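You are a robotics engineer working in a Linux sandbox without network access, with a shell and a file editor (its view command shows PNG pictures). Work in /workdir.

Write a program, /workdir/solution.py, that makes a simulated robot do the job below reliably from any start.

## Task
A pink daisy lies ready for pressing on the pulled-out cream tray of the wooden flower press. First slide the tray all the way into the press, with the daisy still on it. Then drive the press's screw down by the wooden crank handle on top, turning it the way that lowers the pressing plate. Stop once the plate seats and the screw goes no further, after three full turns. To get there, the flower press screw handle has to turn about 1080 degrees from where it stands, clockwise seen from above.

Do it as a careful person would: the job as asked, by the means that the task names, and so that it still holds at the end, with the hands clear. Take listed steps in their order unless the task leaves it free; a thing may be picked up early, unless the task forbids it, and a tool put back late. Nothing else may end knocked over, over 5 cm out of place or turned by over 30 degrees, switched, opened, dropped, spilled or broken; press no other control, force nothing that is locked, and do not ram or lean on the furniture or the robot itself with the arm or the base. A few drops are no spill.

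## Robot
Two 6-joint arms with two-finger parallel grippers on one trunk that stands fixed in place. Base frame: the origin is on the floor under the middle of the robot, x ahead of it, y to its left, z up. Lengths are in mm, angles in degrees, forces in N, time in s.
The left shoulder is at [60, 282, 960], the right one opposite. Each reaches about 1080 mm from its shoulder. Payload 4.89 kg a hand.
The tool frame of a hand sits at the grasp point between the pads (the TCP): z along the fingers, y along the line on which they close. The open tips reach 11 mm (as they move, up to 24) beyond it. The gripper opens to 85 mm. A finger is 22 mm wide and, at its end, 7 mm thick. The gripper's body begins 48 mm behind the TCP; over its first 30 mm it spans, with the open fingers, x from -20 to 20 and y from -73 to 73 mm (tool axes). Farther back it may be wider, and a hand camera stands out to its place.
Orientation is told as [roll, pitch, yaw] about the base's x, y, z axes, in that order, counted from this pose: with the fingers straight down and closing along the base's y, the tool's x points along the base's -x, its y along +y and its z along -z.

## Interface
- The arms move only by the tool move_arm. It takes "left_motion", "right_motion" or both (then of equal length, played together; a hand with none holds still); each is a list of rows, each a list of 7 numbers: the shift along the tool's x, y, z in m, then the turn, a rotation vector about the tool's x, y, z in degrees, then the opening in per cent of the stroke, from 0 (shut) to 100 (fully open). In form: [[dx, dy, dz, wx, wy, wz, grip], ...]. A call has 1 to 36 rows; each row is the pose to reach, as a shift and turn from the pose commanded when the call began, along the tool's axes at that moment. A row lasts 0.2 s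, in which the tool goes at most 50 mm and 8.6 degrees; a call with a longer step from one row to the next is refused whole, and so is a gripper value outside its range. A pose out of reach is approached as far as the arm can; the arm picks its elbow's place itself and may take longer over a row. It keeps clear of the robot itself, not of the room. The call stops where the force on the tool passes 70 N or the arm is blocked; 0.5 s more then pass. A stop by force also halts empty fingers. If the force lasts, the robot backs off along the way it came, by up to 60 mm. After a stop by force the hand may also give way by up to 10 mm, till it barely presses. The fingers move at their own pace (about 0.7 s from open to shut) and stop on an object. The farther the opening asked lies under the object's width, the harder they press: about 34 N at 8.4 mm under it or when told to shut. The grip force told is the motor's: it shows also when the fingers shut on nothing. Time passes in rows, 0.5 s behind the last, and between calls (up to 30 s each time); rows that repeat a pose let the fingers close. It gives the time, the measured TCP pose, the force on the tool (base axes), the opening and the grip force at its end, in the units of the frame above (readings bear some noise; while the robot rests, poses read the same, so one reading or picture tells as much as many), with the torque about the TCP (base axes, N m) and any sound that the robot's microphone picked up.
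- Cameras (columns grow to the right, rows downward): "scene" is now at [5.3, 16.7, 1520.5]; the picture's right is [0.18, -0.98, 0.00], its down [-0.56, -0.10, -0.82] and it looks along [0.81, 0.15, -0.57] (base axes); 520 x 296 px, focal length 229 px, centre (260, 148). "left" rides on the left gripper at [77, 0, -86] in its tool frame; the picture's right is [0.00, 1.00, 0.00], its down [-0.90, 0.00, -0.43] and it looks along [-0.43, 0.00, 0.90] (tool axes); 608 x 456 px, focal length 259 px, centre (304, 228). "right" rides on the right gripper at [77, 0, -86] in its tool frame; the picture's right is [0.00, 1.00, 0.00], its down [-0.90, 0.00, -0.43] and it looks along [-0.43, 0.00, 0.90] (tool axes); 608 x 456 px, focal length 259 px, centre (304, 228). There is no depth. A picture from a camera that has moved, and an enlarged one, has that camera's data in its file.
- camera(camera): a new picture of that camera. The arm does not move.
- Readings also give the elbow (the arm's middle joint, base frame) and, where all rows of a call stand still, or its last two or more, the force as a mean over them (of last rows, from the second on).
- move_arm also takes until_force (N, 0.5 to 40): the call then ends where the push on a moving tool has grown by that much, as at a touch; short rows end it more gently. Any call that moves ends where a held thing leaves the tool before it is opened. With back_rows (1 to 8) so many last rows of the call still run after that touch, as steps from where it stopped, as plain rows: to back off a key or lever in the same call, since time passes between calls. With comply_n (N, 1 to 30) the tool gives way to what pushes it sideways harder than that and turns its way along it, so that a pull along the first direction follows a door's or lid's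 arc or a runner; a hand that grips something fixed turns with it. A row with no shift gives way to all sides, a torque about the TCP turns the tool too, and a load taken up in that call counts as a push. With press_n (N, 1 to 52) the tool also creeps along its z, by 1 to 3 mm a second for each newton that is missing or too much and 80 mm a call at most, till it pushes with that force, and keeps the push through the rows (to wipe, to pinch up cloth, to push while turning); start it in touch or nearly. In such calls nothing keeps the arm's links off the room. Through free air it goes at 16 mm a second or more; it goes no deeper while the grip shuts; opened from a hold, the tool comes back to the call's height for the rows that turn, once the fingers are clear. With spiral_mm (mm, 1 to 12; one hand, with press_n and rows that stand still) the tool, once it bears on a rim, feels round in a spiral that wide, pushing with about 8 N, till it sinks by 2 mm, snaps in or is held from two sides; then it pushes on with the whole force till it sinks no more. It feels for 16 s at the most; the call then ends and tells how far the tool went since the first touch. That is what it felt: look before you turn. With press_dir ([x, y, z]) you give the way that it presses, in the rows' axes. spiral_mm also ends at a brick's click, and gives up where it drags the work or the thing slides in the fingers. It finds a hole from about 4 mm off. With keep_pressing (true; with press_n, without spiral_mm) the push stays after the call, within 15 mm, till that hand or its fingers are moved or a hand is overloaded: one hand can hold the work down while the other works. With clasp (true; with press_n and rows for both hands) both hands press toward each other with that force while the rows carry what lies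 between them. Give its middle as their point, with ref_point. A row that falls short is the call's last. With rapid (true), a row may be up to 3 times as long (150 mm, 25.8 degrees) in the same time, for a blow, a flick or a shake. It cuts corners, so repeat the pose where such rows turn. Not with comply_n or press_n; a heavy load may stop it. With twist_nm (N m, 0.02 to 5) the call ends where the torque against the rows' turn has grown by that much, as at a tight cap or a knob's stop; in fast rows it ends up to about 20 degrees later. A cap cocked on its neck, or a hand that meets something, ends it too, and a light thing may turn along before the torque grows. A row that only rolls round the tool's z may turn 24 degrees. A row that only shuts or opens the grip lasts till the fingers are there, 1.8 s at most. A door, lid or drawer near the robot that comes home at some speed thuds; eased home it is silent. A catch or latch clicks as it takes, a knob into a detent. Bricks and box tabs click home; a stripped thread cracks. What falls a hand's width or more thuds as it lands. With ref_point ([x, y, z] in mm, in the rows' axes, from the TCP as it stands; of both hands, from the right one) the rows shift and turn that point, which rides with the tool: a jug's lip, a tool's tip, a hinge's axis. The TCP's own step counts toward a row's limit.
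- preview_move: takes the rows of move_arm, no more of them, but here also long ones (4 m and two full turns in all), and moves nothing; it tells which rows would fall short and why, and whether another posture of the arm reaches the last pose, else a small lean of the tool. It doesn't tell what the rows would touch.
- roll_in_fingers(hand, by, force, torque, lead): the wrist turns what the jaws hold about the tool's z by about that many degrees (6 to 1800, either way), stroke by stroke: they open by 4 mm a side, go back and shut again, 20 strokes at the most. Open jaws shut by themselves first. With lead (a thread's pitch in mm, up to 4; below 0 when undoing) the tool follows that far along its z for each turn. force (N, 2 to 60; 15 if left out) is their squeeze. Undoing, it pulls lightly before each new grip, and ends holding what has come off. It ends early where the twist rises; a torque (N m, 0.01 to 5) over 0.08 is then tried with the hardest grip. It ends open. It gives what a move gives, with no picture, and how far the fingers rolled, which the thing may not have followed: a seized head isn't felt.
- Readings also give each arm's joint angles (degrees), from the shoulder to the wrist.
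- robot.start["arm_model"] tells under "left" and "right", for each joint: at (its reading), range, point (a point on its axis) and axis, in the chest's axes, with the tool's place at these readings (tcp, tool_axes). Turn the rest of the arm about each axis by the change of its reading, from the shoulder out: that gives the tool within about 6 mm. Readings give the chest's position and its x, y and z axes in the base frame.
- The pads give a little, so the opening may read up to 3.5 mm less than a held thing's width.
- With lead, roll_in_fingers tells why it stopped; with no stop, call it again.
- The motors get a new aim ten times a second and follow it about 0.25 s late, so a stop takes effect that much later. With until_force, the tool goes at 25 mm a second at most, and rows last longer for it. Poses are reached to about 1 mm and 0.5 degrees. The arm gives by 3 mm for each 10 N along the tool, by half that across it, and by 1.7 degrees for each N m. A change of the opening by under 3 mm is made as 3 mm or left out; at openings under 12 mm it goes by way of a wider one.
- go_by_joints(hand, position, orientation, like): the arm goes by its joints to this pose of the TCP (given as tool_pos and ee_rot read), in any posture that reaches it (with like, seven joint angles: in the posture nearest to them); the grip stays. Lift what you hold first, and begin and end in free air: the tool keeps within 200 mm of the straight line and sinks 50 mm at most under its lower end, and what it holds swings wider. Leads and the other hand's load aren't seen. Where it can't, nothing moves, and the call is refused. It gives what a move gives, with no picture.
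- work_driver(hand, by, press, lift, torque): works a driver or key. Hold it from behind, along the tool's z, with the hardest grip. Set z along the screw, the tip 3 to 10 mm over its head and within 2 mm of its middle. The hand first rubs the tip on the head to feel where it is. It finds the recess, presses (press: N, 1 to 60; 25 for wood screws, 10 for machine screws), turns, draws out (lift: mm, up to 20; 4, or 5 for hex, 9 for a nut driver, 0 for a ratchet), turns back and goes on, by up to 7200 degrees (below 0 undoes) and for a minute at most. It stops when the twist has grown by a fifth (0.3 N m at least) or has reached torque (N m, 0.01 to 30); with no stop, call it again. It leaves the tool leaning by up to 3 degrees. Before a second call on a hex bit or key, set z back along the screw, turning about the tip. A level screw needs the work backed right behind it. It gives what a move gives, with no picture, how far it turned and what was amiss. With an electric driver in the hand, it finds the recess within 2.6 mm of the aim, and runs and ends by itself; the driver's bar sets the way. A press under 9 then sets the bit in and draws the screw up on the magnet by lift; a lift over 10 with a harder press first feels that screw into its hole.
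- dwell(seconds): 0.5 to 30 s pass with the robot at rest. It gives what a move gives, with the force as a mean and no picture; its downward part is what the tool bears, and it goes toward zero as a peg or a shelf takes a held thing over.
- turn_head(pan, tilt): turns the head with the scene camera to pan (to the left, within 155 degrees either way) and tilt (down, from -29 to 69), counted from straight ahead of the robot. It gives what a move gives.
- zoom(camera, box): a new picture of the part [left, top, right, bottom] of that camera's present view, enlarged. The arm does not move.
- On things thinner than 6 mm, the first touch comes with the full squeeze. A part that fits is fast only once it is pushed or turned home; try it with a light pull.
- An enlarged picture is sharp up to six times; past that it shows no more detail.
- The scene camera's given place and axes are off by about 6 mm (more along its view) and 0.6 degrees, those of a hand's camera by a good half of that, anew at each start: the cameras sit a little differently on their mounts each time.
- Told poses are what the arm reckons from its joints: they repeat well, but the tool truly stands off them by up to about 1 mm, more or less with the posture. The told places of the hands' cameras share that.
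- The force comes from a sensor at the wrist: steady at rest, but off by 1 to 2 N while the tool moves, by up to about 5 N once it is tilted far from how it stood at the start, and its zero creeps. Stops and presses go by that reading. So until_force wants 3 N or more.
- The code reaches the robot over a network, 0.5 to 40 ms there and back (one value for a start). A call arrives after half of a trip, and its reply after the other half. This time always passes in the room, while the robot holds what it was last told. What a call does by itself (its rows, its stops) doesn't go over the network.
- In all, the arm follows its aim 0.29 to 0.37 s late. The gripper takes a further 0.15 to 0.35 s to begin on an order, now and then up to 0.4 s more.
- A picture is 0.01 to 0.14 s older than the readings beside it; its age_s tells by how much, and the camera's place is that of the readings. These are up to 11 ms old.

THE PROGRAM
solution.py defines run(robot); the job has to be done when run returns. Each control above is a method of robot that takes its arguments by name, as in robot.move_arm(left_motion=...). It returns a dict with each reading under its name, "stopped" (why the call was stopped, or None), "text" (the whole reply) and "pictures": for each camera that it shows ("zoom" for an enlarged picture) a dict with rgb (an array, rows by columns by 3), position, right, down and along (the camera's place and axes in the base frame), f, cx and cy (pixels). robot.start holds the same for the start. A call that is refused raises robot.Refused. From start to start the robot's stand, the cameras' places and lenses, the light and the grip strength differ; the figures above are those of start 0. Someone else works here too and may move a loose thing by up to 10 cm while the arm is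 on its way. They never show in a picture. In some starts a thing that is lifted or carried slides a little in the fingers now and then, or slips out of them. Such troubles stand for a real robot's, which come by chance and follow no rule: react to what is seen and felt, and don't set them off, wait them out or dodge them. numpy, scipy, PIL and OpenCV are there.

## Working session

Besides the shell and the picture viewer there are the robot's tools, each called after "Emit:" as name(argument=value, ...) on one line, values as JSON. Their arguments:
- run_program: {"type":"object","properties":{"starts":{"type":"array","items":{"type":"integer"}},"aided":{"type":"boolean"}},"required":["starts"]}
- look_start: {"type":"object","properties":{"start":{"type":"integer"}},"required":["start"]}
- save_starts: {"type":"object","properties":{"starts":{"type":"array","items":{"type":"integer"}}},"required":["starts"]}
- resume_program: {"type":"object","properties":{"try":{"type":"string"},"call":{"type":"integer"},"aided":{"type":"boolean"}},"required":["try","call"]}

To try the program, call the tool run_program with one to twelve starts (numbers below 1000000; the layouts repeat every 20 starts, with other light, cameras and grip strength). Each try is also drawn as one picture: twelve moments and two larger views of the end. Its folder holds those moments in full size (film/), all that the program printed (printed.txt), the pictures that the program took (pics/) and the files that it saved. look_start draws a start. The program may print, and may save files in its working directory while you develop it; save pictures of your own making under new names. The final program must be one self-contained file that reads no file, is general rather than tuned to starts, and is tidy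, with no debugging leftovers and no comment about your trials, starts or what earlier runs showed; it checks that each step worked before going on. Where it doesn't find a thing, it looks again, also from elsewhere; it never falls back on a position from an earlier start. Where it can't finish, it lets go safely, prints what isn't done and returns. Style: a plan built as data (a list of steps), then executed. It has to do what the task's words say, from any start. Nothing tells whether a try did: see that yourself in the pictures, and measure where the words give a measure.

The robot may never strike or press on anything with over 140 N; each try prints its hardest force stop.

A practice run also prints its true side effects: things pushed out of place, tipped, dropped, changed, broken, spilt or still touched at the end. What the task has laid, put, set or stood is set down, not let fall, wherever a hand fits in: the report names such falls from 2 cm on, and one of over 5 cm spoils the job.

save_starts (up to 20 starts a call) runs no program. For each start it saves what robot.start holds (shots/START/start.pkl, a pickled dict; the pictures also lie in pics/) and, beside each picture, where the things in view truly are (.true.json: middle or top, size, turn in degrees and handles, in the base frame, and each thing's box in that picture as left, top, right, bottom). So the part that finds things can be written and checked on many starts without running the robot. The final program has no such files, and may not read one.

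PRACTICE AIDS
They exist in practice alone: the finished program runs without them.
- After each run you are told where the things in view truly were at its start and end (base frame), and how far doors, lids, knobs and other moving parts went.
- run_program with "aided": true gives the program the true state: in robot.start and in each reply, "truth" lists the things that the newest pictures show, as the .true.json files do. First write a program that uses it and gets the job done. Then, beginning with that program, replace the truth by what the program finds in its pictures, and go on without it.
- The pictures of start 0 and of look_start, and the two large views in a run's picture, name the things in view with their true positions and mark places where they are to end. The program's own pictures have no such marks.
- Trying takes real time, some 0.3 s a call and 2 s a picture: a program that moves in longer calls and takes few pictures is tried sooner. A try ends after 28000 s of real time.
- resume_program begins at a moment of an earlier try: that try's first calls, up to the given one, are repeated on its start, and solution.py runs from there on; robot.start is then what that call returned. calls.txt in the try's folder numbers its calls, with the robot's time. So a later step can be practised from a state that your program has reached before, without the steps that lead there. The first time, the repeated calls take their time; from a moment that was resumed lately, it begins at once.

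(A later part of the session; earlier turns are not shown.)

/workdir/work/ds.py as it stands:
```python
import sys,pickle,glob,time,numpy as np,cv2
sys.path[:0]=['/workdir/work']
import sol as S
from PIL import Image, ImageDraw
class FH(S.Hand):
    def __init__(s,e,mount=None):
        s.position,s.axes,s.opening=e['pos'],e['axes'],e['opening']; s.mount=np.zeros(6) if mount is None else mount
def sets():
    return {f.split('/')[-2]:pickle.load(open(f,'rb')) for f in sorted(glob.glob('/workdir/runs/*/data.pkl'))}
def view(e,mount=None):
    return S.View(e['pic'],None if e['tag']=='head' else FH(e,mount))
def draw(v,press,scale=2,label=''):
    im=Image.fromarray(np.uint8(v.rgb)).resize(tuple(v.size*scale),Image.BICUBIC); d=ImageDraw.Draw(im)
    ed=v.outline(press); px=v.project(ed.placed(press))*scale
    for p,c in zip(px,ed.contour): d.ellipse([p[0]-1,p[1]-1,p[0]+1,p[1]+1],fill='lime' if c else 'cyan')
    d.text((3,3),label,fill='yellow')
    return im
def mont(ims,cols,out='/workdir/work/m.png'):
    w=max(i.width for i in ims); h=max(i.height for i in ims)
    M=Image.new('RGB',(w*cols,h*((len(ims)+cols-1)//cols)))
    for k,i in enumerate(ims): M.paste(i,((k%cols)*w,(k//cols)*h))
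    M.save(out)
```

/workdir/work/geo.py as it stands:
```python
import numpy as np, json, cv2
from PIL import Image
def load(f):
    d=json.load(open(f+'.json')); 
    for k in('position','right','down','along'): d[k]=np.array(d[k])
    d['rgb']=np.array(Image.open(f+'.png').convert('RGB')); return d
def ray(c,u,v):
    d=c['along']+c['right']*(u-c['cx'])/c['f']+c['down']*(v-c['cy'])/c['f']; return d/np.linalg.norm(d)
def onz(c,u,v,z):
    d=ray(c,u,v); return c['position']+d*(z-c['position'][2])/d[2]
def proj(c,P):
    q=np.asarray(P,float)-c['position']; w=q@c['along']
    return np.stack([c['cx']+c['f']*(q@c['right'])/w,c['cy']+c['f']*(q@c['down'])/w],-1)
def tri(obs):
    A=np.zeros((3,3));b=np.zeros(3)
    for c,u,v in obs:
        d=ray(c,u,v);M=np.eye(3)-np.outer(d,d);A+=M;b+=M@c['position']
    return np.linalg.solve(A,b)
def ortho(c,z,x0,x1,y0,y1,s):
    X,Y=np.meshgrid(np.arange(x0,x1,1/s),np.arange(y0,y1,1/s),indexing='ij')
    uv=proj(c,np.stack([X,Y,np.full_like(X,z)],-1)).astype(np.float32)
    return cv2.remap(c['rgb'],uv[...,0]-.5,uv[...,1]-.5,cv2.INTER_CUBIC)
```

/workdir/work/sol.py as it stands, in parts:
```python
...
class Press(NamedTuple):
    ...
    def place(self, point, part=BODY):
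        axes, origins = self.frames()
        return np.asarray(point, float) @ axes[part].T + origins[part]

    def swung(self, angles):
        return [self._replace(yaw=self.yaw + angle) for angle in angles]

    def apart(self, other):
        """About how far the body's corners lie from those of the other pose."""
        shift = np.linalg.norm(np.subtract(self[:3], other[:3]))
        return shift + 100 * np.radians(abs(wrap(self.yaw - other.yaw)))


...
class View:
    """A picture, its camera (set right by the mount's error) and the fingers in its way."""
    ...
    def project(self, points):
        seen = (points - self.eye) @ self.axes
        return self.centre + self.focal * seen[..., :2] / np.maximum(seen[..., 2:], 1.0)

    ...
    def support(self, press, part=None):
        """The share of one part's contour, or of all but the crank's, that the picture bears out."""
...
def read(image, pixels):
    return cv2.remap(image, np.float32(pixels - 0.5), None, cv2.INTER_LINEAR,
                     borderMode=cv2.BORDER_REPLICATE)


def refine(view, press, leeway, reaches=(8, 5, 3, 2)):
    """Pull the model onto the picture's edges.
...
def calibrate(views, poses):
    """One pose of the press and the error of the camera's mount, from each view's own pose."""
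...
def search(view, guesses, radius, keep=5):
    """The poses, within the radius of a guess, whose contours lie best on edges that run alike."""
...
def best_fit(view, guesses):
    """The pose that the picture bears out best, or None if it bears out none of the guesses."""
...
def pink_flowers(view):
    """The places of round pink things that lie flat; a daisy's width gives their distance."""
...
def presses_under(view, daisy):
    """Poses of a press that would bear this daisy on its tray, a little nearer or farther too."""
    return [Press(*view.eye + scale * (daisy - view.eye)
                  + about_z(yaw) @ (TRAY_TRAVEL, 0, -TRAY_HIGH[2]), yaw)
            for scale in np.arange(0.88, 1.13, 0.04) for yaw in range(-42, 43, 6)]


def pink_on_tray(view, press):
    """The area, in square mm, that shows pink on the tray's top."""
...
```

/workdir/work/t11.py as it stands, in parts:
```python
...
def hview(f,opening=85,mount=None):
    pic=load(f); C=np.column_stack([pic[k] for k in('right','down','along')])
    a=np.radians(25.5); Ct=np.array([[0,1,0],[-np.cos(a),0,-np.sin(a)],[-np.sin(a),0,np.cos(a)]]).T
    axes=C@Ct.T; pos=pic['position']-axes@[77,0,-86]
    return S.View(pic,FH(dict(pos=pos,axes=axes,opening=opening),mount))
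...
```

Emit:
run_program(starts=[213,214,215,216,217,218,219,220,321,322,323,324])

```text
start 213: the program ran to its end; ended at 151 s after 57 calls; force stops 0; side effects: none; picture: runs/010_start213/film.png
truly, at the start (base frame, mm): flower press blotter tray middle [594.0, 70.0, 929.0], slid to 130.0 (shut 0.0, open 130.0); flower press screw handle middle [701.0, 70.0, 1102.0], turned to 0.0 degrees (shut 0.0, open 1080.0); dehydrator heat dial middle [631.0, -365.0, 1178.0], turned to 0.0 degrees (shut 0.0, open 120.0); orange slice middle [579.0, -135.0, 907.0], turned 180.0 degrees; white daisy middle [579.0, -225.0, 906.0], turned -164.0 degrees; orange slice middle [642.0, -135.0, 907.0], turned 180.0 degrees; glue gun power switch middle [654.0, 380.0, 946.0], turned to -22.0 degrees (shut -22.0, open 22.0); glue gun trigger middle [614.0, 351.0, 919.0], slid to -0.0 (shut 0.0, open 12.0); glue gun middle [603.0, 361.0, 919.0], turned -90.0 degrees; pink daisy middle [614.0, 70.0, 934.0], turned 180.0 degrees; wax melter lever middle [690.0, 598.0, 1105.0], turned to -0.0 degrees (shut 0.0, open 35.0); white dish middle [674.0, -180.0, 906.0], turned -90.0 degrees; silicone mat middle [634.0, 350.0, 901.0], turned -90.0 degrees; orange slice middle [705.0, -135.0, 907.0], turned 180.0 degrees; white daisy middle [705.0, -225.0, 906.0], turned 98.0 degrees; dehydrator door middle [634.0, -473.0, 1024.0], turned to 0.0 degrees (shut 0.0, open 105.0)
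truly, at the end (base frame, mm): flower press blotter tray middle [724.0, 70.0, 929.0], slid to -0.0 (shut 0.0, open 130.0); flower press screw handle middle [701.0, 69.0, 1102.0], turned to 1079.1 degrees (shut 0.0, open 1080.0); dehydrator heat dial middle [631.0, -365.0, 1178.0], turned to 0.0 degrees (shut 0.0, open 120.0); dehydrator power switch middle [633.0, -575.0, 1176.0], turned to -22.0 degrees (shut -22.0, open 22.0); dehydrator door middle [634.0, -473.0, 1024.0], turned to 0.0 degrees (shut 0.0, open 105.0)
truly, parts that move: flower press blotter tray slides from 0 (shut) to 130 (open) mm: 130 at the start, -0 to 130 on the way, -0 at the end; flower press screw handle turns from 0 (shut) to 1080 (open) degrees: 0 at the start, 0 to 1079.1 on the way, 1079.1 at the end; dehydrator heat dial turns from 0 (shut) to 120 (open) degrees: 0 at the start, 0 to 0 on the way, 0 at the end; glue gun power switch turns from -22 (shut) to 22 (open) degrees: -22 at the start, -22 to -22 on the way, -22 at the end; glue gun trigger slides from 0 (shut) to 12 (open) mm: -0 at the start, -0 to -0 on the way, -0 at the end; wax melter lever turns from 0 (shut) to 35 (open) degrees: -0 at the start, -0 to -0 on the way, -0 at the end; dehydrator door turns from 0 (shut) to 105 (open) degrees: 0 at the start, 0 to 0 on the way, 0 at the end; flower press platen slides from 0 (shut) to 24 (open) mm: 0 at the start, 0 to 23.5 on the way, 23.5 at the end
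The tray is in and the plate is seated; the crank turned 1079 degrees.

start 214: the program ran to its end; ended at 152 s after 57 calls; force stops 0; side effects: none; picture: runs/010_start214/film.png
truly, at the start (base frame, mm): flower press blotter tray middle [644.0, 20.0, 929.0], slid to 130.0 (shut 0.0, open 130.0); flower press screw handle middle [751.0, 20.0, 1102.0], turned to 0.0 degrees (shut 0.0, open 1080.0); pink daisy middle [664.0, 20.0, 934.0], turned -180.0 degrees; glue gun trigger middle [664.0, 301.0, 919.0], slid to -0.0 (shut 0.0, open 12.0); glue gun power switch middle [704.0, 330.0, 946.0], turned to -22.0 degrees (shut -22.0, open 22.0); glue gun middle [653.0, 311.0, 919.0], turned -90.0 degrees; silicone mat middle [684.0, 300.0, 901.0], turned -90.0 degrees; dehydrator heat dial middle [681.0, -415.0, 1178.0], turned to 0.0 degrees (shut 0.0, open 120.0)
truly, at the end (base frame, mm): flower press blotter tray middle [774.0, 20.0, 929.0], slid to -0.0 (shut 0.0, open 130.0); flower press screw handle middle [751.0, 19.0, 1102.0], turned to 1078.8 degrees (shut 0.0, open 1080.0); dehydrator heat dial middle [681.0, -415.0, 1178.0], turned to 0.0 degrees (shut 0.0, open 120.0)
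truly, parts that move: flower press blotter tray slides from 0 (shut) to 130 (open) mm: 130 at the start, -0 to 130 on the way, -0 at the end; flower press screw handle turns from 0 (shut) to 1080 (open) degrees: 0 at the start, 0 to 1078.8 on the way, 1078.8 at the end; glue gun trigger slides from 0 (shut) to 12 (open) mm: -0 at the start, -0 to -0 on the way, -0 at the end; glue gun power switch turns from -22 (shut) to 22 (open) degrees: -22 at the start, -22 to -22 on the way, -22 at the end; dehydrator heat dial turns from 0 (shut) to 120 (open) degrees: 0 at the start, 0 to 0 on the way, 0 at the end; flower press platen slides from 0 (shut) to 24 (open) mm: 0 at the start, 0 to 23.5 on the way, 23.5 at the end; findings chest wood tags drawer slides from 0 (shut) to 90 (open) mm: 0 at the start, 0 to 0 on the way, 0 at the end; findings chest glass drops drawer slides from 0 (shut) to 90 (open) mm: 0 at the start, 0 to 0 on the way, 0 at the end
The tray is in and the plate is seated; the crank turned 1079 degrees.

start 215: the program ran to its end; ended at 151 s after 57 calls; force stops 0; side effects: none; picture: runs/010_start215/film.png
truly, at the start (base frame, mm): flower press blotter tray middle [594.0, 20.0, 929.0], slid to 130.0 (shut 0.0, open 130.0); flower press screw handle middle [701.0, 20.0, 1102.0], turned to 0.0 degrees (shut 0.0, open 1080.0); glue gun trigger middle [614.0, 301.0, 919.0], slid to -0.0 (shut 0.0, open 12.0); dehydrator heat dial middle [631.0, -415.0, 1178.0], turned to 0.0 degrees (shut 0.0, open 120.0); glue gun power switch middle [654.0, 330.0, 946.0], turned to -22.0 degrees (shut -22.0, open 22.0); glue gun middle [603.0, 311.0, 919.0], turned -90.0 degrees; silicone mat middle [634.0, 300.0, 901.0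], turned -90.0 degrees; pink daisy middle [614.0, 20.0, 934.0], turned -180.0 degrees; wax melter lever middle [690.0, 548.0, 1105.0], turned to -0.0 degrees (shut 0.0, open 35.0)
truly, at the end (base frame, mm): flower press blotter tray middle [724.0, 20.0, 929.0], slid to -0.0 (shut 0.0, open 130.0); flower press screw handle middle [701.0, 19.0, 1102.0], turned to 1078.8 degrees (shut 0.0, open 1080.0); dehydrator heat dial middle [631.0, -415.0, 1178.0], turned to 0.0 degrees (shut 0.0, open 120.0); dehydrator power switch middle [633.0, -625.0, 1176.0], turned to -22.0 degrees (shut -22.0, open 22.0)
truly, parts that move: flower press blotter tray slides from 0 (shut) to 130 (open) mm: 130 at the start, -0 to 130 on the way, -0 at the end; flower press screw handle turns from 0 (shut) to 1080 (open) degrees: 0 at the start, 0 to 1078.9 on the way, 1078.8 at the end; glue gun trigger slides from 0 (shut) to 12 (open) mm: -0 at the start, -0 to -0 on the way, -0 at the end; dehydrator heat dial turns from 0 (shut) to 120 (open) degrees: 0 at the start, 0 to 0 on the way, 0 at the end; glue gun power switch turns from -22 (shut) to 22 (open) degrees: -22 at the start, -22 to -22 on the way, -22 at the end; wax melter lever turns from 0 (shut) to 35 (open) degrees: -0 at the start, -0 to -0 on the way, -0 at the end; flower press platen slides from 0 (shut) to 24 (open) mm: 0 at the start, 0 to 23.5 on the way, 23.5 at the end; findings chest wood tags drawer slides from 0 (shut) to 90 (open) mm: 0 at the start, 0 to 0 on the way, 0 at the end
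The tray is in and the plate is seated; the crank turned 1079 degrees.

start 216: the program ran to its end; ended at 150 s after 57 calls; force stops 0; side effects: none; picture: runs/010_start216/film.png
truly, at the start (base frame, mm): flower press blotter tray middle [644.0, 20.0, 929.0], slid to 130.0 (shut 0.0, open 130.0); flower press screw handle middle [751.0, 20.0, 1102.0], turned to 0.0 degrees (shut 0.0, open 1080.0); dehydrator heat dial middle [681.0, -415.0, 1178.0], turned to 0.0 degrees (shut 0.0, open 120.0); orange slice middle [629.0, -185.0, 907.0], turned -180.0 degrees
truly, at the end (base frame, mm): flower press blotter tray middle [774.0, 20.0, 929.0], slid to -0.0 (shut 0.0, open 130.0); flower press screw handle middle [751.0, 19.0, 1102.0], turned to 1079.0 degrees (shut 0.0, open 1080.0); dehydrator heat dial middle [681.0, -415.0, 1178.0], turned to 0.0 degrees (shut 0.0, open 120.0)
truly, parts that move: flower press blotter tray slides from 0 (shut) to 130 (open) mm: 130 at the start, -0 to 130 on the way, -0 at the end; flower press screw handle turns from 0 (shut) to 1080 (open) degrees: 0 at the start, 0 to 1079 on the way, 1079 at the end; dehydrator heat dial turns from 0 (shut) to 120 (open) degrees: 0 at the start, 0 to 0 on the way, 0 at the end; flower press platen slides from 0 (shut) to 24 (open) mm: 0 at the start, 0 to 23.5 on the way, 23.5 at the end; glue gun power switch turns from -22 (shut) to 22 (open) degrees: -22 at the start, -22 to -22 on the way, -22 at the end; glue gun trigger slides from 0 (shut) to 12 (open) mm: -0 at the start, -0 to -0 on the way, -0 at the end; findings chest wood tags drawer slides from 0 (shut) to 90 (open) mm: 0 at the start, 0 to 0 on the way, 0 at the end; findings chest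 glass drops drawer slides from 0 (shut) to 90 (open) mm: 0 at the start, 0 to 0 on the way, 0 at the end
The tray is in and the plate is seated; the crank turned 1079 degrees.

start 217: the program ran to its end; ended at 148 s after 57 calls; force stops 0; side effects: none; picture: runs/010_start217/film.png
truly, at the start (base frame, mm): flower press blotter tray middle [594.0, 20.0, 929.0], slid to 130.0 (shut 0.0, open 130.0); flower press screw handle middle [701.0, 20.0, 1102.0], turned to 0.0 degrees (shut 0.0, open 1080.0); dehydrator heat dial middle [631.0, -415.0, 1178.0], turned to 0.0 degrees (shut 0.0, open 120.0); orange slice middle [579.0, -185.0, 907.0], turned -180.0 degrees
truly, at the end (base frame, mm): flower press blotter tray middle [724.0, 20.0, 929.0], slid to -0.0 (shut 0.0, open 130.0); flower press screw handle middle [701.0, 19.0, 1102.0], turned to 1078.8 degrees (shut 0.0, open 1080.0); dehydrator heat dial middle [631.0, -415.0, 1178.0], turned to 0.0 degrees (shut 0.0, open 120.0); dehydrator power switch middle [633.0, -625.0, 1176.0], turned to -22.0 degrees (shut -22.0, open 22.0)
truly, parts that move: flower press blotter tray slides from 0 (shut) to 130 (open) mm: 130 at the start, -0 to 130 on the way, -0 at the end; flower press screw handle turns from 0 (shut) to 1080 (open) degrees: 0 at the start, 0 to 1078.8 on the way, 1078.8 at the end; dehydrator heat dial turns from 0 (shut) to 120 (open) degrees: 0 at the start, 0 to 0 on the way, 0 at the end; flower press platen slides from 0 (shut) to 24 (open) mm: 0 at the start, 0 to 23.5 on the way, 23.5 at the end; glue gun power switch turns from -22 (shut) to 22 (open) degrees: -22 at the start, -22 to -22 on the way, -22 at the end; glue gun trigger slides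 from 0 (shut) to 12 (open) mm: -0 at the start, -0 to -0 on the way, -0 at the end; findings chest wood tags drawer slides from 0 (shut) to 90 (open) mm: 0 at the start, 0 to 0 on the way, 0 at the end; findings chest glass drops drawer slides from 0 (shut) to 90 (open) mm: 0 at the start, 0 to 0 on the way, 0 at the end
The tray is in and the plate is seated; the crank turned 1079 degrees.

start 218: the program ran to its end; ended at 153 s after 57 calls; force stops 0; side effects: none; picture: runs/010_start218/film.png
truly, at the start (base frame, mm): flower press blotter tray middle [594.0, 20.0, 929.0], slid to 130.0 (shut 0.0, open 130.0); flower press screw handle middle [701.0, 20.0, 1102.0], turned to 0.0 degrees (shut 0.0, open 1080.0); dehydrator heat dial middle [631.0, -415.0, 1178.0], turned to 0.0 degrees (shut 0.0, open 120.0); orange slice middle [579.0, -185.0, 907.0], turned 180.0 degrees; white daisy middle [579.0, -275.0, 906.0], turned -164.0 degrees; orange slice middle [642.0, -185.0, 907.0], turned 180.0 degrees; pink daisy middle [614.0, 20.0, 934.0], turned 180.0 degrees; glue gun trigger middle [614.0, 301.0, 919.0], slid to -0.0 (shut 0.0, open 12.0); glue gun power switch middle [654.0, 330.0, 946.0], turned to -22.0 degrees (shut -22.0, open 22.0); white dish middle [674.0, -230.0, 906.0], turned -90.0 degrees; glue gun middle [603.0, 311.0, 919.0], turned -90.0 degrees; orange slice middle [705.0, -185.0, 907.0], turned 180.0 degrees; silicone mat middle [634.0, 300.0, 901.0], turned -90.0 degrees; white daisy middle [705.0, -275.0, 906.0], turned 98.0 degrees; flower press platen middle [744.0, 20.0, 967.0], slid to 0.0 (shut 0.0, open 24.0)
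truly, at the end (base frame, mm): flower press blotter tray middle [724.0, 20.0, 929.0], slid to -0.0 (shut 0.0, open 130.0); flower press screw handle middle [701.0, 19.0, 1102.0], turned to 1079.3 degrees (shut 0.0, open 1080.0); dehydrator heat dial middle [631.0, -415.0, 1178.0], turned to 0.0 degrees (shut 0.0, open 120.0); dehydrator power switch middle [633.0, -625.0, 1176.0], turned to -22.0 degrees (shut -22.0, open 22.0)
truly, parts that move: flower press blotter tray slides from 0 (shut) to 130 (open) mm: 130 at the start, -0 to 130 on the way, -0 at the end; flower press screw handle turns from 0 (shut) to 1080 (open) degrees: 0 at the start, 0 to 1079.3 on the way, 1079.3 at the end; dehydrator heat dial turns from 0 (shut) to 120 (open) degrees: 0 at the start, 0 to 0 on the way, 0 at the end; glue gun trigger slides from 0 (shut) to 12 (open) mm: -0 at the start, -0 to -0 on the way, -0 at the end; glue gun power switch turns from -22 (shut) to 22 (open) degrees: -22 at the start, -22 to -22 on the way, -22 at the end; flower press platen slides from 0 (shut) to 24 (open) mm: 0 at the start, 0 to 23.5 on the way, 23.5 at the end; dehydrator power switch turns from -22 (shut) to 22 (open) degrees: -22 at the start, -22 to -22 on the way, -22 at the end; findings chest wood tags drawer slides from 0 (shut) to 90 (open) mm: 0 at the start, 0 to 0 on the way, 0 at the end
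The tray is in and the plate is seated; the crank turned 1079 degrees.

start 219: the program ran to its end; ended at 152 s after 57 calls; force stops 0; side effects: none; picture: runs/010_start219/film.png
truly, at the start (base frame, mm): flower press blotter tray middle [594.0, 20.0, 929.0], slid to 130.0 (shut 0.0, open 130.0); flower press screw handle middle [701.0, 20.0, 1102.0], turned to 0.0 degrees (shut 0.0, open 1080.0); glue gun power switch middle [654.0, 330.0, 946.0], turned to -22.0 degrees (shut -22.0, open 22.0); glue gun trigger middle [614.0, 301.0, 919.0], slid to -0.0 (shut 0.0, open 12.0); glue gun middle [603.0, 311.0, 919.0], turned -90.0 degrees; silicone mat middle [634.0, 300.0, 901.0], turned -90.0 degrees; pink daisy middle [614.0, 20.0, 934.0], turned 180.0 degrees; wax melter lever middle [690.0, 548.0, 1105.0], turned to -0.0 degrees (shut 0.0, open 35.0); dehydrator heat dial middle [631.0, -415.0, 1178.0], turned to 0.0 degrees (shut 0.0, open 120.0); flower press platen middle [744.0, 20.0, 967.0], slid to 0.0 (shut 0.0, open 24.0); flower press middle [744.0, 20.0, 977.0], turned -90.0 degrees
truly, at the end (base frame, mm): flower press blotter tray middle [724.0, 20.0, 929.0], slid to -0.0 (shut 0.0, open 130.0); flower press screw handle middle [701.0, 18.0, 1102.0], turned to 1078.4 degrees (shut 0.0, open 1080.0); dehydrator heat dial middle [631.0, -415.0, 1178.0], turned to 0.0 degrees (shut 0.0, open 120.0); dehydrator power switch middle [633.0, -625.0, 1176.0], turned to -22.0 degrees (shut -22.0, open 22.0)
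truly, parts that move: flower press blotter tray slides from 0 (shut) to 130 (open) mm: 130 at the start, -0 to 130 on the way, -0 at the end; flower press screw handle turns from 0 (shut) to 1080 (open) degrees: 0 at the start, 0 to 1078.4 on the way, 1078.4 at the end; glue gun power switch turns from -22 (shut) to 22 (open) degrees: -22 at the start, -22 to -22 on the way, -22 at the end; glue gun trigger slides from 0 (shut) to 12 (open) mm: -0 at the start, -0 to -0 on the way, -0 at the end; wax melter lever turns from 0 (shut) to 35 (open) degrees: -0 at the start, -0 to -0 on the way, -0 at the end; dehydrator heat dial turns from 0 (shut) to 120 (open) degrees: 0 at the start, 0 to 0 on the way, 0 at the end; flower press platen slides from 0 (shut) to 24 (open) mm: 0 at the start, 0 to 23.5 on the way, 23.5 at the end; dehydrator power switch turns from -22 (shut) to 22 (open) degrees: -22 at the start, -22 to -22 on the way, -22 at the end
The tray is in and the plate is seated; the crank turned 1079 degrees.

start 220: the program ran to its end; ended at 149 s after 57 calls; force stops 0; side effects: none; picture: runs/010_start220/film.png
truly, at the start (base frame, mm): flower press blotter tray middle [544.0, 20.0, 929.0], slid to 130.0 (shut 0.0, open 130.0); flower press screw handle middle [651.0, 20.0, 1102.0], turned to 0.0 degrees (shut 0.0, open 1080.0); glue gun power switch middle [604.0, 330.0, 946.0], turned to -22.0 degrees (shut -22.0, open 22.0); glue gun trigger middle [564.0, 301.0, 919.0], slid to -0.0 (shut 0.0, open 12.0); glue gun middle [553.0, 311.0, 919.0], turned -90.0 degrees; silicone mat middle [584.0, 300.0, 901.0], turned -90.0 degrees; wax melter lever middle [640.0, 548.0, 1105.0], turned to -0.0 degrees (shut 0.0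, open 35.0); pink daisy middle [564.0, 20.0, 934.0], turned -180.0 degrees; dehydrator heat dial middle [581.0, -415.0, 1178.0], turned to 0.0 degrees (shut 0.0, open 120.0); flower press platen middle [694.0, 20.0, 967.0], slid to 0.0 (shut 0.0, open 24.0); flower press middle [694.0, 20.0, 977.0], turned -90.0 degrees; orange slice middle [529.0, -185.0, 907.0], turned -180.0 degrees; white daisy middle [529.0, -275.0, 906.0], turned -164.0 degrees; orange slice middle [592.0, -185.0, 907.0], turned -180.0 degrees
truly, at the end (base frame, mm): flower press blotter tray middle [674.0, 20.0, 929.0], slid to -0.0 (shut 0.0, open 130.0); flower press screw handle middle [651.0, 19.0, 1102.0], turned to 1078.5 degrees (shut 0.0, open 1080.0); dehydrator heat dial middle [581.0, -415.0, 1178.0], turned to 0.0 degrees (shut 0.0, open 120.0); dehydrator power switch middle [583.0, -625.0, 1176.0], turned to -22.0 degrees (shut -22.0, open 22.0); wax melter lever middle [640.0, 548.0, 1105.0], turned to -0.0 degrees (shut 0.0, open 35.0); dehydrator door middle [584.0, -522.0, 1024.0], turned to 0.0 degrees (shut 0.0, open 105.0)
truly, parts that move: flower press blotter tray slides from 0 (shut) to 130 (open) mm: 130 at the start, -0 to 130 on the way, -0 at the end; flower press screw handle turns from 0 (shut) to 1080 (open) degrees: 0 at the start, 0 to 1078.5 on the way, 1078.5 at the end; glue gun power switch turns from -22 (shut) to 22 (open) degrees: -22 at the start, -22 to -22 on the way, -22 at the end; glue gun trigger slides from 0 (shut) to 12 (open) mm: -0 at the start, -0 to -0 on the way, -0 at the end; wax melter lever turns from 0 (shut) to 35 (open) degrees: -0 at the start, -0 to -0 on the way, -0 at the end; dehydrator heat dial turns from 0 (shut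) to 120 (open) degrees: 0 at the start, 0 to 0 on the way, 0 at the end; flower press platen slides from 0 (shut) to 24 (open) mm: 0 at the start, 0 to 23.5 on the way, 23.5 at the end; dehydrator power switch turns from -22 (shut) to 22 (open) degrees: -22 at the start, -22 to -22 on the way, -22 at the end
The tray is in and the plate is seated; the crank turned 1078 degrees.

start 321: the program ran to its end; ended at 153 s after 57 calls; force stops 0; side effects: none; picture: runs/010_start321/film.png
truly, at the start (base frame, mm): flower press blotter tray middle [594.0, 70.0, 929.0], slid to 130.0 (shut 0.0, open 130.0); flower press screw handle middle [701.0, 70.0, 1102.0], turned to 0.0 degrees (shut 0.0, open 1080.0); dehydrator heat dial middle [631.0, -365.0, 1178.0], turned to 0.0 degrees (shut 0.0, open 120.0); orange slice middle [579.0, -135.0, 907.0], turned 180.0 degrees
truly, at the end (base frame, mm): flower press blotter tray middle [724.0, 70.0, 929.0], slid to -0.0 (shut 0.0, open 130.0); flower press screw handle middle [701.0, 69.0, 1102.0], turned to 1079.1 degrees (shut 0.0, open 1080.0); dehydrator heat dial middle [631.0, -365.0, 1178.0], turned to 0.0 degrees (shut 0.0, open 120.0); dehydrator door middle [634.0, -473.0, 1024.0], turned to 0.0 degrees (shut 0.0, open 105.0)
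truly, parts that move: flower press blotter tray slides from 0 (shut) to 130 (open) mm: 130 at the start, -0 to 130 on the way, -0 at the end; flower press screw handle turns from 0 (shut) to 1080 (open) degrees: 0 at the start, 0 to 1079.1 on the way, 1079.1 at the end; dehydrator heat dial turns from 0 (shut) to 120 (open) degrees: 0 at the start, 0 to 0 on the way, 0 at the end; dehydrator power switch turns from -22 (shut) to 22 (open) degrees: -22 at the start, -22 to -22 on the way, -22 at the end; dehydrator door turns from 0 (shut) to 105 (open) degrees: 0 at the start, 0 to 0 on the way, 0 at the end; flower press platen slides from 0 (shut) to 24 (open) mm: 0 at the start, 0 to 23.5 on the way, 23.5 at the end; glue gun power switch turns from -22 (shut) to 22 (open) degrees: -22 at the start, -22 to -22 on the way, -22 at the end; glue gun trigger slides from 0 (shut) to 12 (open) mm: -0 at the start, -0 to -0 on the way, -0 at the end
The tray is in and the plate is seated; the crank turned 1079 degrees.

start 322: the program ran to its end; ended at 151 s after 57 calls; force stops 0; side effects: none; picture: runs/010_start322/film.png
truly, at the start (base frame, mm): flower press blotter tray middle [644.0, 20.0, 929.0], slid to 130.0 (shut 0.0, open 130.0); flower press screw handle middle [751.0, 20.0, 1102.0], turned to 0.0 degrees (shut 0.0, open 1080.0); dehydrator heat dial middle [681.0, -415.0, 1178.0], turned to 0.0 degrees (shut 0.0, open 120.0)
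truly, at the end (base frame, mm): flower press blotter tray middle [774.0, 20.0, 929.0], slid to -0.0 (shut 0.0, open 130.0); flower press screw handle middle [751.0, 19.0, 1102.0], turned to 1078.7 degrees (shut 0.0, open 1080.0); dehydrator heat dial middle [681.0, -415.0, 1178.0], turned to 0.0 degrees (shut 0.0, open 120.0)
truly, parts that move: flower press blotter tray slides from 0 (shut) to 130 (open) mm: 130 at the start, -0 to 130 on the way, -0 at the end; flower press screw handle turns from 0 (shut) to 1080 (open) degrees: 0 at the start, 0 to 1078.7 on the way, 1078.7 at the end; dehydrator heat dial turns from 0 (shut) to 120 (open) degrees: 0 at the start, 0 to 0 on the way, 0 at the end; flower press platen slides from 0 (shut) to 24 (open) mm: 0 at the start, 0 to 23.5 on the way, 23.5 at the end; glue gun power switch turns from -22 (shut) to 22 (open) degrees: -22 at the start, -22 to -22 on the way, -22 at the end; glue gun trigger slides from 0 (shut) to 12 (open) mm: -0 at the start, -0 to -0 on the way, -0 at the end; findings chest wood tags drawer slides from 0 (shut) to 90 (open) mm: 0 at the start, 0 to 0 on the way, 0 at the end; findings chest glass drops drawer slides from 0 (shut) to 90 (open) mm: 0 at the start, 0 to 0 on the way, 0 at the end
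The tray is in and the plate is seated; the crank turned 1079 degrees.

start 323: the program ran to its end; ended at 155 s after 61 calls; force stops 0; side effects: none; picture: runs/010_start323/film.png
truly, at the start (base frame, mm): flower press blotter tray middle [594.0, 20.0, 929.0], slid to 130.0 (shut 0.0, open 130.0); flower press screw handle middle [701.0, 20.0, 1102.0], turned to 0.0 degrees (shut 0.0, open 1080.0); dehydrator heat dial middle [631.0, -415.0, 1178.0], turned to 0.0 degrees (shut 0.0, open 120.0); orange slice middle [579.0, -185.0, 907.0], turned 180.0 degrees; white daisy middle [579.0, -275.0, 906.0], turned -164.0 degrees; orange slice middle [642.0, -185.0, 907.0], turned 180.0 degrees; pink daisy middle [614.0, 20.0, 934.0], turned 180.0 degrees; white dish middle [674.0, -230.0, 906.0], turned -90.0 degrees; orange slice middle [705.0, -185.0, 907.0], turned 180.0 degrees; flower press platen middle [744.0, 20.0, 967.0], slid to 0.0 (shut 0.0, open 24.0); white daisy middle [705.0, -275.0, 906.0], turned 98.0 degrees; flower press middle [744.0, 20.0, 977.0], turned -90.0 degrees
truly, at the end (base frame, mm): flower press blotter tray middle [724.0, 20.0, 929.0], slid to -0.0 (shut 0.0, open 130.0); flower press screw handle middle [701.0, 19.0, 1102.0], turned to 1078.7 degrees (shut 0.0, open 1080.0); dehydrator heat dial middle [631.0, -415.0, 1178.0], turned to 0.0 degrees (shut 0.0, open 120.0); dehydrator power switch middle [633.0, -625.0, 1176.0], turned to -22.0 degrees (shut -22.0, open 22.0)
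truly, parts that move: flower press blotter tray slides from 0 (shut) to 130 (open) mm: 130 at the start, -0 to 130 on the way, -0 at the end; flower press screw handle turns from 0 (shut) to 1080 (open) degrees: 0 at the start, 0 to 1078.7 on the way, 1078.7 at the end; dehydrator heat dial turns from 0 (shut) to 120 (open) degrees: 0 at the start, 0 to 0 on the way, 0 at the end; flower press platen slides from 0 (shut) to 24 (open) mm: 0 at the start, 0 to 23.5 on the way, 23.5 at the end; glue gun power switch turns from -22 (shut) to 22 (open) degrees: -22 at the start, -22 to -22 on the way, -22 at the end; glue gun trigger slides from 0 (shut) to 12 (open) mm: -0 at the start, -0 to -0 on the way, -0 at the end; findings chest wood tags drawer slides from 0 (shut) to 90 (open) mm: 0 at the start, 0 to 0 on the way, 0 at the end; findings chest glass drops drawer slides from 0 (shut) to 90 (open) mm: 0 at the start, 0 to 0 on the way, 0 at the end
The tray is in and the plate is seated; the crank turned 1079 degrees.

start 324: the program ran to its end; ended at 153 s after 57 calls; force stops 0; side effects: none; picture: runs/010_start324/film.png
truly, at the start (base frame, mm): flower press blotter tray middle [544.0, 20.0, 929.0], slid to 130.0 (shut 0.0, open 130.0); flower press screw handle middle [651.0, 20.0, 1102.0], turned to 0.0 degrees (shut 0.0, open 1080.0); glue gun power switch middle [604.0, 330.0, 946.0], turned to -22.0 degrees (shut -22.0, open 22.0); glue gun trigger middle [564.0, 301.0, 919.0], slid to -0.0 (shut 0.0, open 12.0); glue gun middle [553.0, 311.0, 919.0], turned -90.0 degrees; orange slice middle [529.0, -185.0, 907.0], turned 180.0 degrees; silicone mat middle [584.0, 300.0, 901.0], turned -90.0 degrees; wax melter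 lever middle [640.0, 548.0, 1105.0], turned to -0.0 degrees (shut 0.0, open 35.0); white daisy middle [529.0, -275.0, 906.0], turned -164.0 degrees; orange slice middle [592.0, -185.0, 907.0], turned 180.0 degrees; pink daisy middle [564.0, 20.0, 934.0], turned 180.0 degrees; white dish middle [624.0, -230.0, 906.0], turned -90.0 degrees; orange slice middle [655.0, -185.0, 907.0], turned 180.0 degrees; white daisy middle [655.0, -275.0, 906.0], turned 98.0 degrees; flower press platen middle [694.0, 20.0, 967.0], slid to 0.0 (shut 0.0, open 24.0); flower press middle [694.0, 20.0, 977.0], turned -90.0 degrees
truly, at the end (base frame, mm): flower press blotter tray middle [674.0, 20.0, 929.0], slid to -0.0 (shut 0.0, open 130.0); flower press screw handle middle [651.0, 19.0, 1102.0], turned to 1078.9 degrees (shut 0.0, open 1080.0); dehydrator heat dial middle [581.0, -415.0, 1178.0], turned to 0.0 degrees (shut 0.0, open 120.0); dehydrator power switch middle [583.0, -625.0, 1176.0], turned to -22.0 degrees (shut -22.0, open 22.0); wax melter lever middle [640.0, 548.0, 1105.0], turned to -0.0 degrees (shut 0.0, open 35.0); dehydrator door middle [584.0, -523.0, 1024.0], turned to 0.0 degrees (shut 0.0, open 105.0)
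truly, parts that move: flower press blotter tray slides from 0 (shut) to 130 (open) mm: 130 at the start, -0 to 130 on the way, -0 at the end; flower press screw handle turns from 0 (shut) to 1080 (open) degrees: 0 at the start, 0 to 1078.9 on the way, 1078.9 at the end; glue gun power switch turns from -22 (shut) to 22 (open) degrees: -22 at the start, -22 to -22 on the way, -22 at the end; glue gun trigger slides from 0 (shut) to 12 (open) mm: -0 at the start, -0 to -0 on the way, -0 at the end; wax melter lever turns from 0 (shut) to 35 (open) degrees: -0 at the start, -0 to -0 on the way, -0 at the end; flower press platen slides from 0 (shut) to 24 (open) mm: 0 at the start, 0 to 23.5 on the way, 23.5 at the end; dehydrator door turns from 0 (shut) to 105 (open) degrees: 0 at the start, 0 to 0 on the way, 0 at the end; findings chest wood tags drawer slides from 0 (shut) to 90 (open) mm: 0 at the start, 0 to 0 on the way, 0 at the end
The tray is in and the plate is seated; the crank turned 1079 degrees.
```

```bash
cd /workdir/work && sed -n '28,61p' ../runs/010_start323/calls.txt | tr '\n' ';'; echo; cat > t14.py <<'EOF'
from t11 import *
ims=[]
for r in sorted(glob.glob(sys.argv[1])):
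    fs=[f[:-4] for f in sorted(glob.glob(r+'/pics/*_left.png'))][1:]
    vs=[hview(f) for f in fs[:3]]
    hv=S.View(load(sorted(glob.glob(r+'/pics/*_zoom.png'))[0][:-4]))
    p=S.best_fit(hv,[g for d in S.pink_flowers(hv) for g in S.search(hv,S.presses_under(hv,d),70)]); hs=hv.support(p)
    ps=[S.best_fit(v,[p]+S.search(v,p.swung((-4,0,4)),30)) for v in vs]
    p,m=S.calibrate(vs,ps); cs=min(v.support(p) for v in vs)
    u=hview(fs[3],85,m); q=S.refine(u,p._replace(out=0),S.LEEWAY)
    e=hview(fs[-1],85,m); w=S.refine(e,p._replace(out=0,drop=24,turn=-1),S.LEEWAY)
    sc=np.array([e.support(w._replace(drop=x),S.PLATE) for x in range(25)])
    print(r[-8:],f'head {hs:.2f} cal {cs:.2f} mount',m[:3].round(1),f'under {u.support(q):.2f} pink {S.pink_on_tray(u,q)} end {e.support(w):.2f} crank {e.support(S.refine(e,w,dict(turn=3)),S.CRANK):.2f} drop {sc[20:].max():.2f} vs {sc[:19].max():.2f}')
    c=u.project(q.place((0,0,33))); im=np.uint8(np.clip(u.rgb*1.7,0,255))
    im=Image.fromarray(im).crop((c[0]-110,c[1]-55,c[0]+110,c[1]+30)).resize((440,170)); ImageDraw.Draw(im).text((3,3),r[-8:],fill='black'); ims.append(im)
mont(ims,3)
EOF
python3 t14.py '../runs/010_*'
```

```text
28 50.2 s camera;29 57.0 s move_arm;30 57.0 s camera;31 61.2 s move_arm;32 70.5 s move_arm;33 70.5 s camera;34 74.6 s move_arm;35 83.9 s move_arm;36 83.9 s camera;37 88.1 s move_arm;38 96.5 s move_arm;39 96.5 s camera;40 99.3 s move_arm;41 99.3 s camera;42 103.5 s move_arm;43 112.8 s move_arm;44 112.8 s camera;45 116.9 s move_arm;46 125.5 s move_arm;47 125.5 s camera;48 128.1 s move_arm;49 128.1 s camera;50 132.3 s move_arm;51 135.6 s move_arm;52 135.6 s camera;53 140.9 s move_arm;54 142.2 s move_arm;55 143.9 s move_arm;56 145.7 s move_arm;57 147.8 s move_arm;58 148.9 s move_arm;59 150.1 s move_arm;60 150.1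 s camera;61 154.8 s move_arm;
start213 head 0.96 cal 0.95 mount [ 6.2  0.6 -1.4] under 0.89 pink 1423 end 0.97 crank 0.91 drop 0.95 vs 0.82
start214 head 0.97 cal 0.94 mount [-0.1  0.7 -0.6] under 0.92 pink 1505 end 0.95 crank 0.87 drop 0.92 vs 0.83
start215 head 0.97 cal 0.93 mount [-1.9 -2.6  4.7] under 0.93 pink 1352 end 0.97 crank 0.95 drop 0.96 vs 0.81
start216 head 0.98 cal 0.94 mount [ 1.2 -1.4  4.8] under 0.94 pink 1482 end 0.97 crank 0.89 drop 0.92 vs 0.79
start217 head 0.98 cal 0.93 mount [ 1.7 -1.3 -3.3] under 0.93 pink 1278 end 0.95 crank 0.83 drop 0.90 vs 0.80
start218 head 0.95 cal 0.96 mount [ 1.8  1.9 -0.6] under 0.97 pink 1520 end 0.97 crank 0.97 drop 0.94 vs 0.80
start219 head 0.95 cal 0.96 mount [ 2.2 -0.5 -1.9] under 0.96 pink 1312 end 0.96 crank 0.94 drop 0.92 vs 0.76Traceback (most recent call last):
  File "/workdir/work/t14.py", line 9, in <module>
    p,m=S.calibrate(vs,ps); cs=min(v.support(p) for v in vs)
        ~~~~~~~~~~~^^^^^^^
  File "/workdir/work/sol.py", line 277, in calibrate
    edges = view.outline(pose)
  File "/workdir/work/sol.py", line 199, in outline
    axes, origins = press.frames()
                    ^^^^^^^^^^^^
AttributeError: 'NoneType' object has no attribute 'frames'
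```

View /workdir/work/m.png

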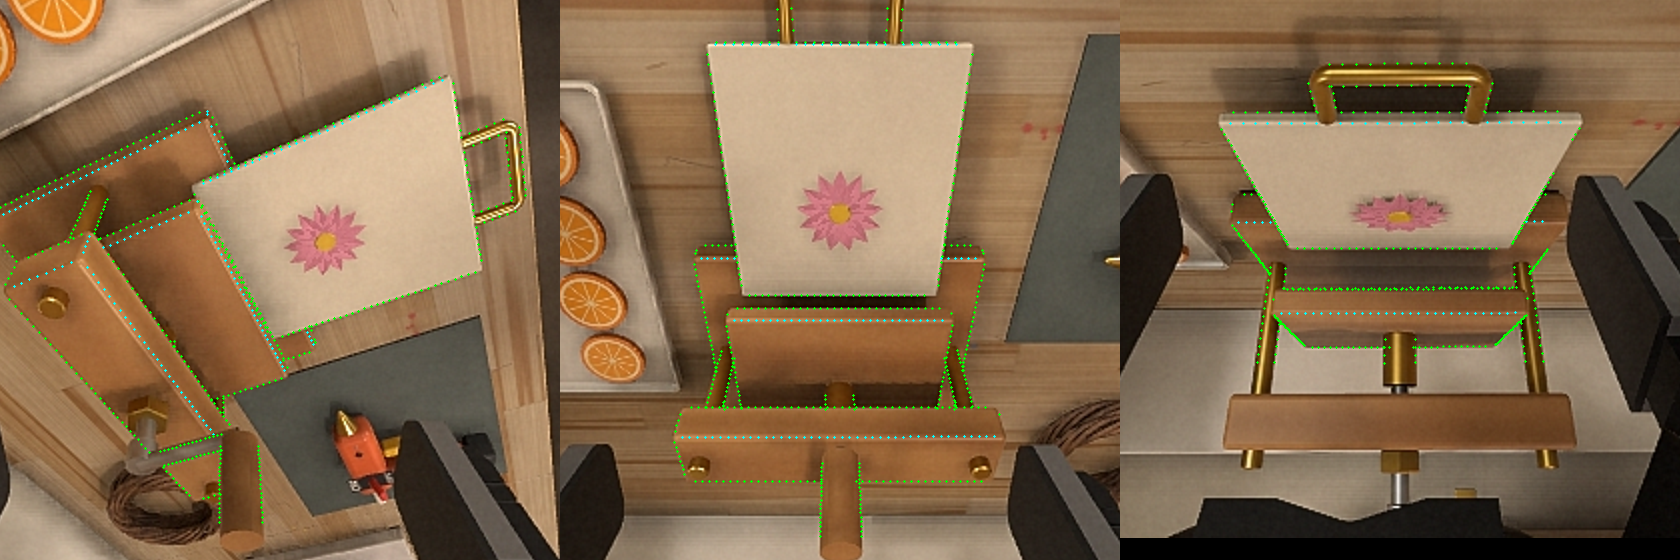

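```bash
cd /workdir/work && python3 - <<'EOF'
s=open('t14.py').read()
s=s.replace("    ps=[S.best_fit(v,[p]+S.search(v,p.swung((-4,0,4)),30)) for v in vs]\n","""    h=p; ps=[]
    for v in vs:
        p=S.best_fit(v,[p]+S.search(v,p.swung((-4,0,4)),30)); ps.append(p)
""").replace("f'head {hs:.2f} cal","f'head {hs:.2f} off',np.subtract(h[:3],p[:3]).round(),f'cal").replace("mount',m[:3].round(1),f'","")
open('t14.py','w').write(s)
EOF
python3 t14.py '../runs/010_*'
```

```text
start213 head 0.96 off [-9. -1. -5.] cal 0.95 under 0.89 pink 1422 end 0.97 crank 0.91 drop 0.95 vs 0.82
start214 head 0.97 off [-8. -6. -1.] cal 0.94 under 0.92 pink 1506 end 0.95 crank 0.87 drop 0.92 vs 0.83
start215 head 0.97 off [ 8. -4.  2.] cal 0.93 under 0.93 pink 1354 end 0.97 crank 0.95 drop 0.96 vs 0.81
start216 head 0.98 off [ 0. -5. -1.] cal 0.94 under 0.94 pink 1488 end 0.97 crank 0.88 drop 0.92 vs 0.79
start217 head 0.98 off [1. 5. 5.] cal 0.93 under 0.93 pink 1281 end 0.95 crank 0.83 drop 0.90 vs 0.80
start218 head 0.95 off [-3.  3. -3.] cal 0.96 under 0.97 pink 1521 end 0.97 crank 0.97 drop 0.94 vs 0.80
start219 head 0.95 off [-9. -1. -3.] cal 0.96 under 0.96 pink 1311 end 0.96 crank 0.94 drop 0.92 vs 0.76
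start220 head 0.98 off [ 8.  1. 14.] cal 0.88 under 0.91 pink 1464 end 0.95 crank 0.82 drop 0.91 vs 0.79
start321 head 0.97 off [-5.  4.  8.] cal 0.95 under 0.94 pink 1448 end 0.98 crank 0.98 drop 0.98 vs 0.83
start322 head 0.98 off [14. -1. -2.] cal 0.94 under 0.97 pink 1566 end 0.98 crank 0.91 drop 0.96 vs 0.81
start323 head 0.98 off [-5. -1. -0.] cal 0.94 under 0.93 pink 1447 end 0.98 crank 0.86 drop 0.96 vs 0.81
start324 head 0.97 off [15.  2. -9.] cal 0.95 under 0.98 pink 1271 end 0.97 crank 0.95 drop 0.95 vs 0.78
```

View /workdir/work/m.png

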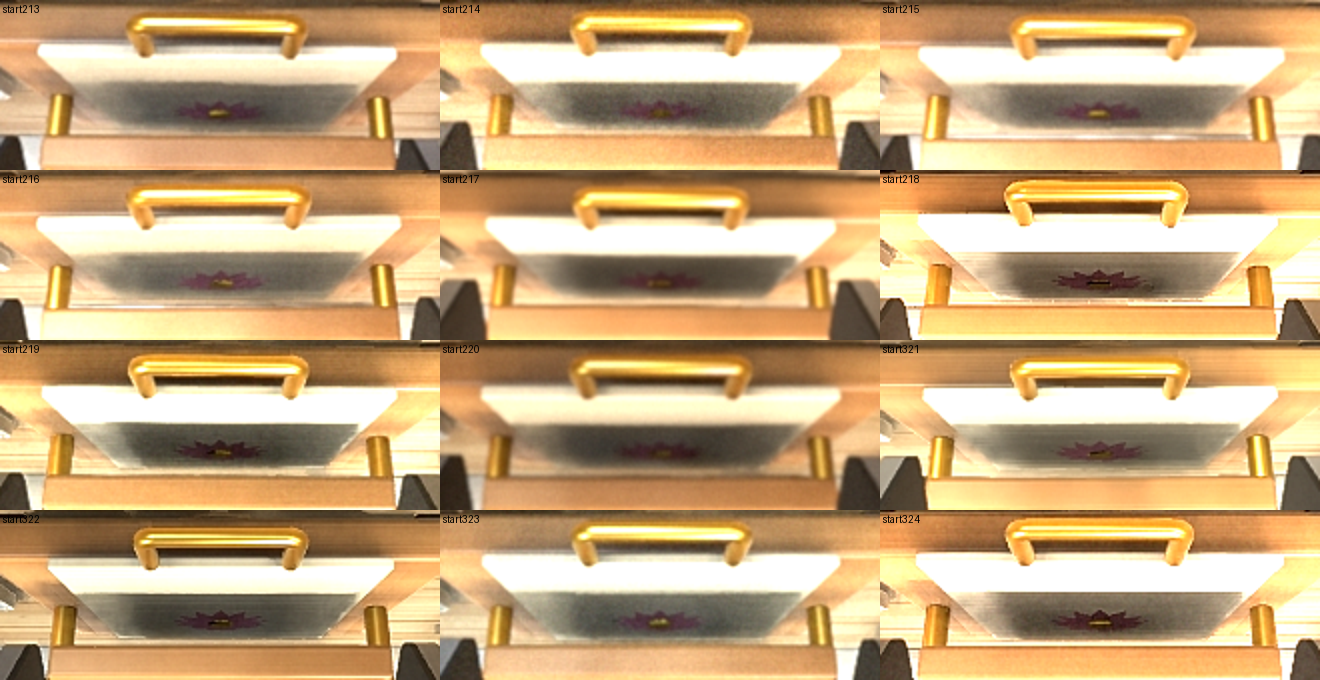

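```bash
cd /workdir/work && cat > t15.py <<'EOF'
from t11 import *
rng=np.random.default_rng(0)
res={}
for r in sorted(glob.glob('../runs/010_*')):
    f=[f[:-4] for f in sorted(glob.glob(r+'/pics/*_left.png'))][1]; v=hview(f)
    hv=S.View(load(sorted(glob.glob(r+'/pics/*_zoom.png'))[0][:-4]))
    p=S.best_fit(hv,[g for d in S.pink_flowers(hv) for g in S.search(hv,S.presses_under(hv,d),70)])
    T=S.best_fit(v,[p]+S.search(v,p.swung((-4,0,4)),30))
    for dz in (-40,-30,-20,20,30,40):
        g=T._replace(z=T.z+dz,x=T.x+rng.normal(0,10),y=T.y+rng.normal(0,6)); out='none'
        for k,(radius,yaws) in enumerate(((30,(-4,0,4)),(130,range(-36,37,4)))):
            q=S.best_fit(v,[g]+S.search(v,g.swung(yaws),radius))
            if q: out=f'{q.apart(T):.0f}'+'w'*k; break
        res.setdefault(dz,[]).append(out)
for k,x in res.items(): print(k,x)
fs=sorted(glob.glob('../runs/010_start323/pics/*_left.png'))
mont([Image.open(f).convert('RGB').crop((154,60,454,400)) for f in fs[9:16]],7)
print([f[-12:-9] for f in fs[9:16]])
EOF
python3 t15.py
```

```text
-40 ['none', 'none', 'none', 'none', 'none', 'none', 'none', 'none', 'none', 'none', 'none', 'none']
-30 ['none', '1', 'none', 'none', '1', '0', '0', '1', '1', '0', '0', '0']
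-20 ['1', '0', 'none', '0', '1', '0', '1', '0', '1', '2', '0', '1']
20 ['none', 'none', '2', 'none', '1', '1', 'none', '2', '1', '2', '1', '1']
30 ['none', 'none', 'none', 'none', 'none', 'none', 'none', 'none', 'none', 'none', 'none', 'none']
40 ['none', 'none', 'none', 'none', 'none', 'none', 'none', 'none', 'none', 'none', 'none', 'none']
['043', '047', '051', '053', '058', '062', '064']
```

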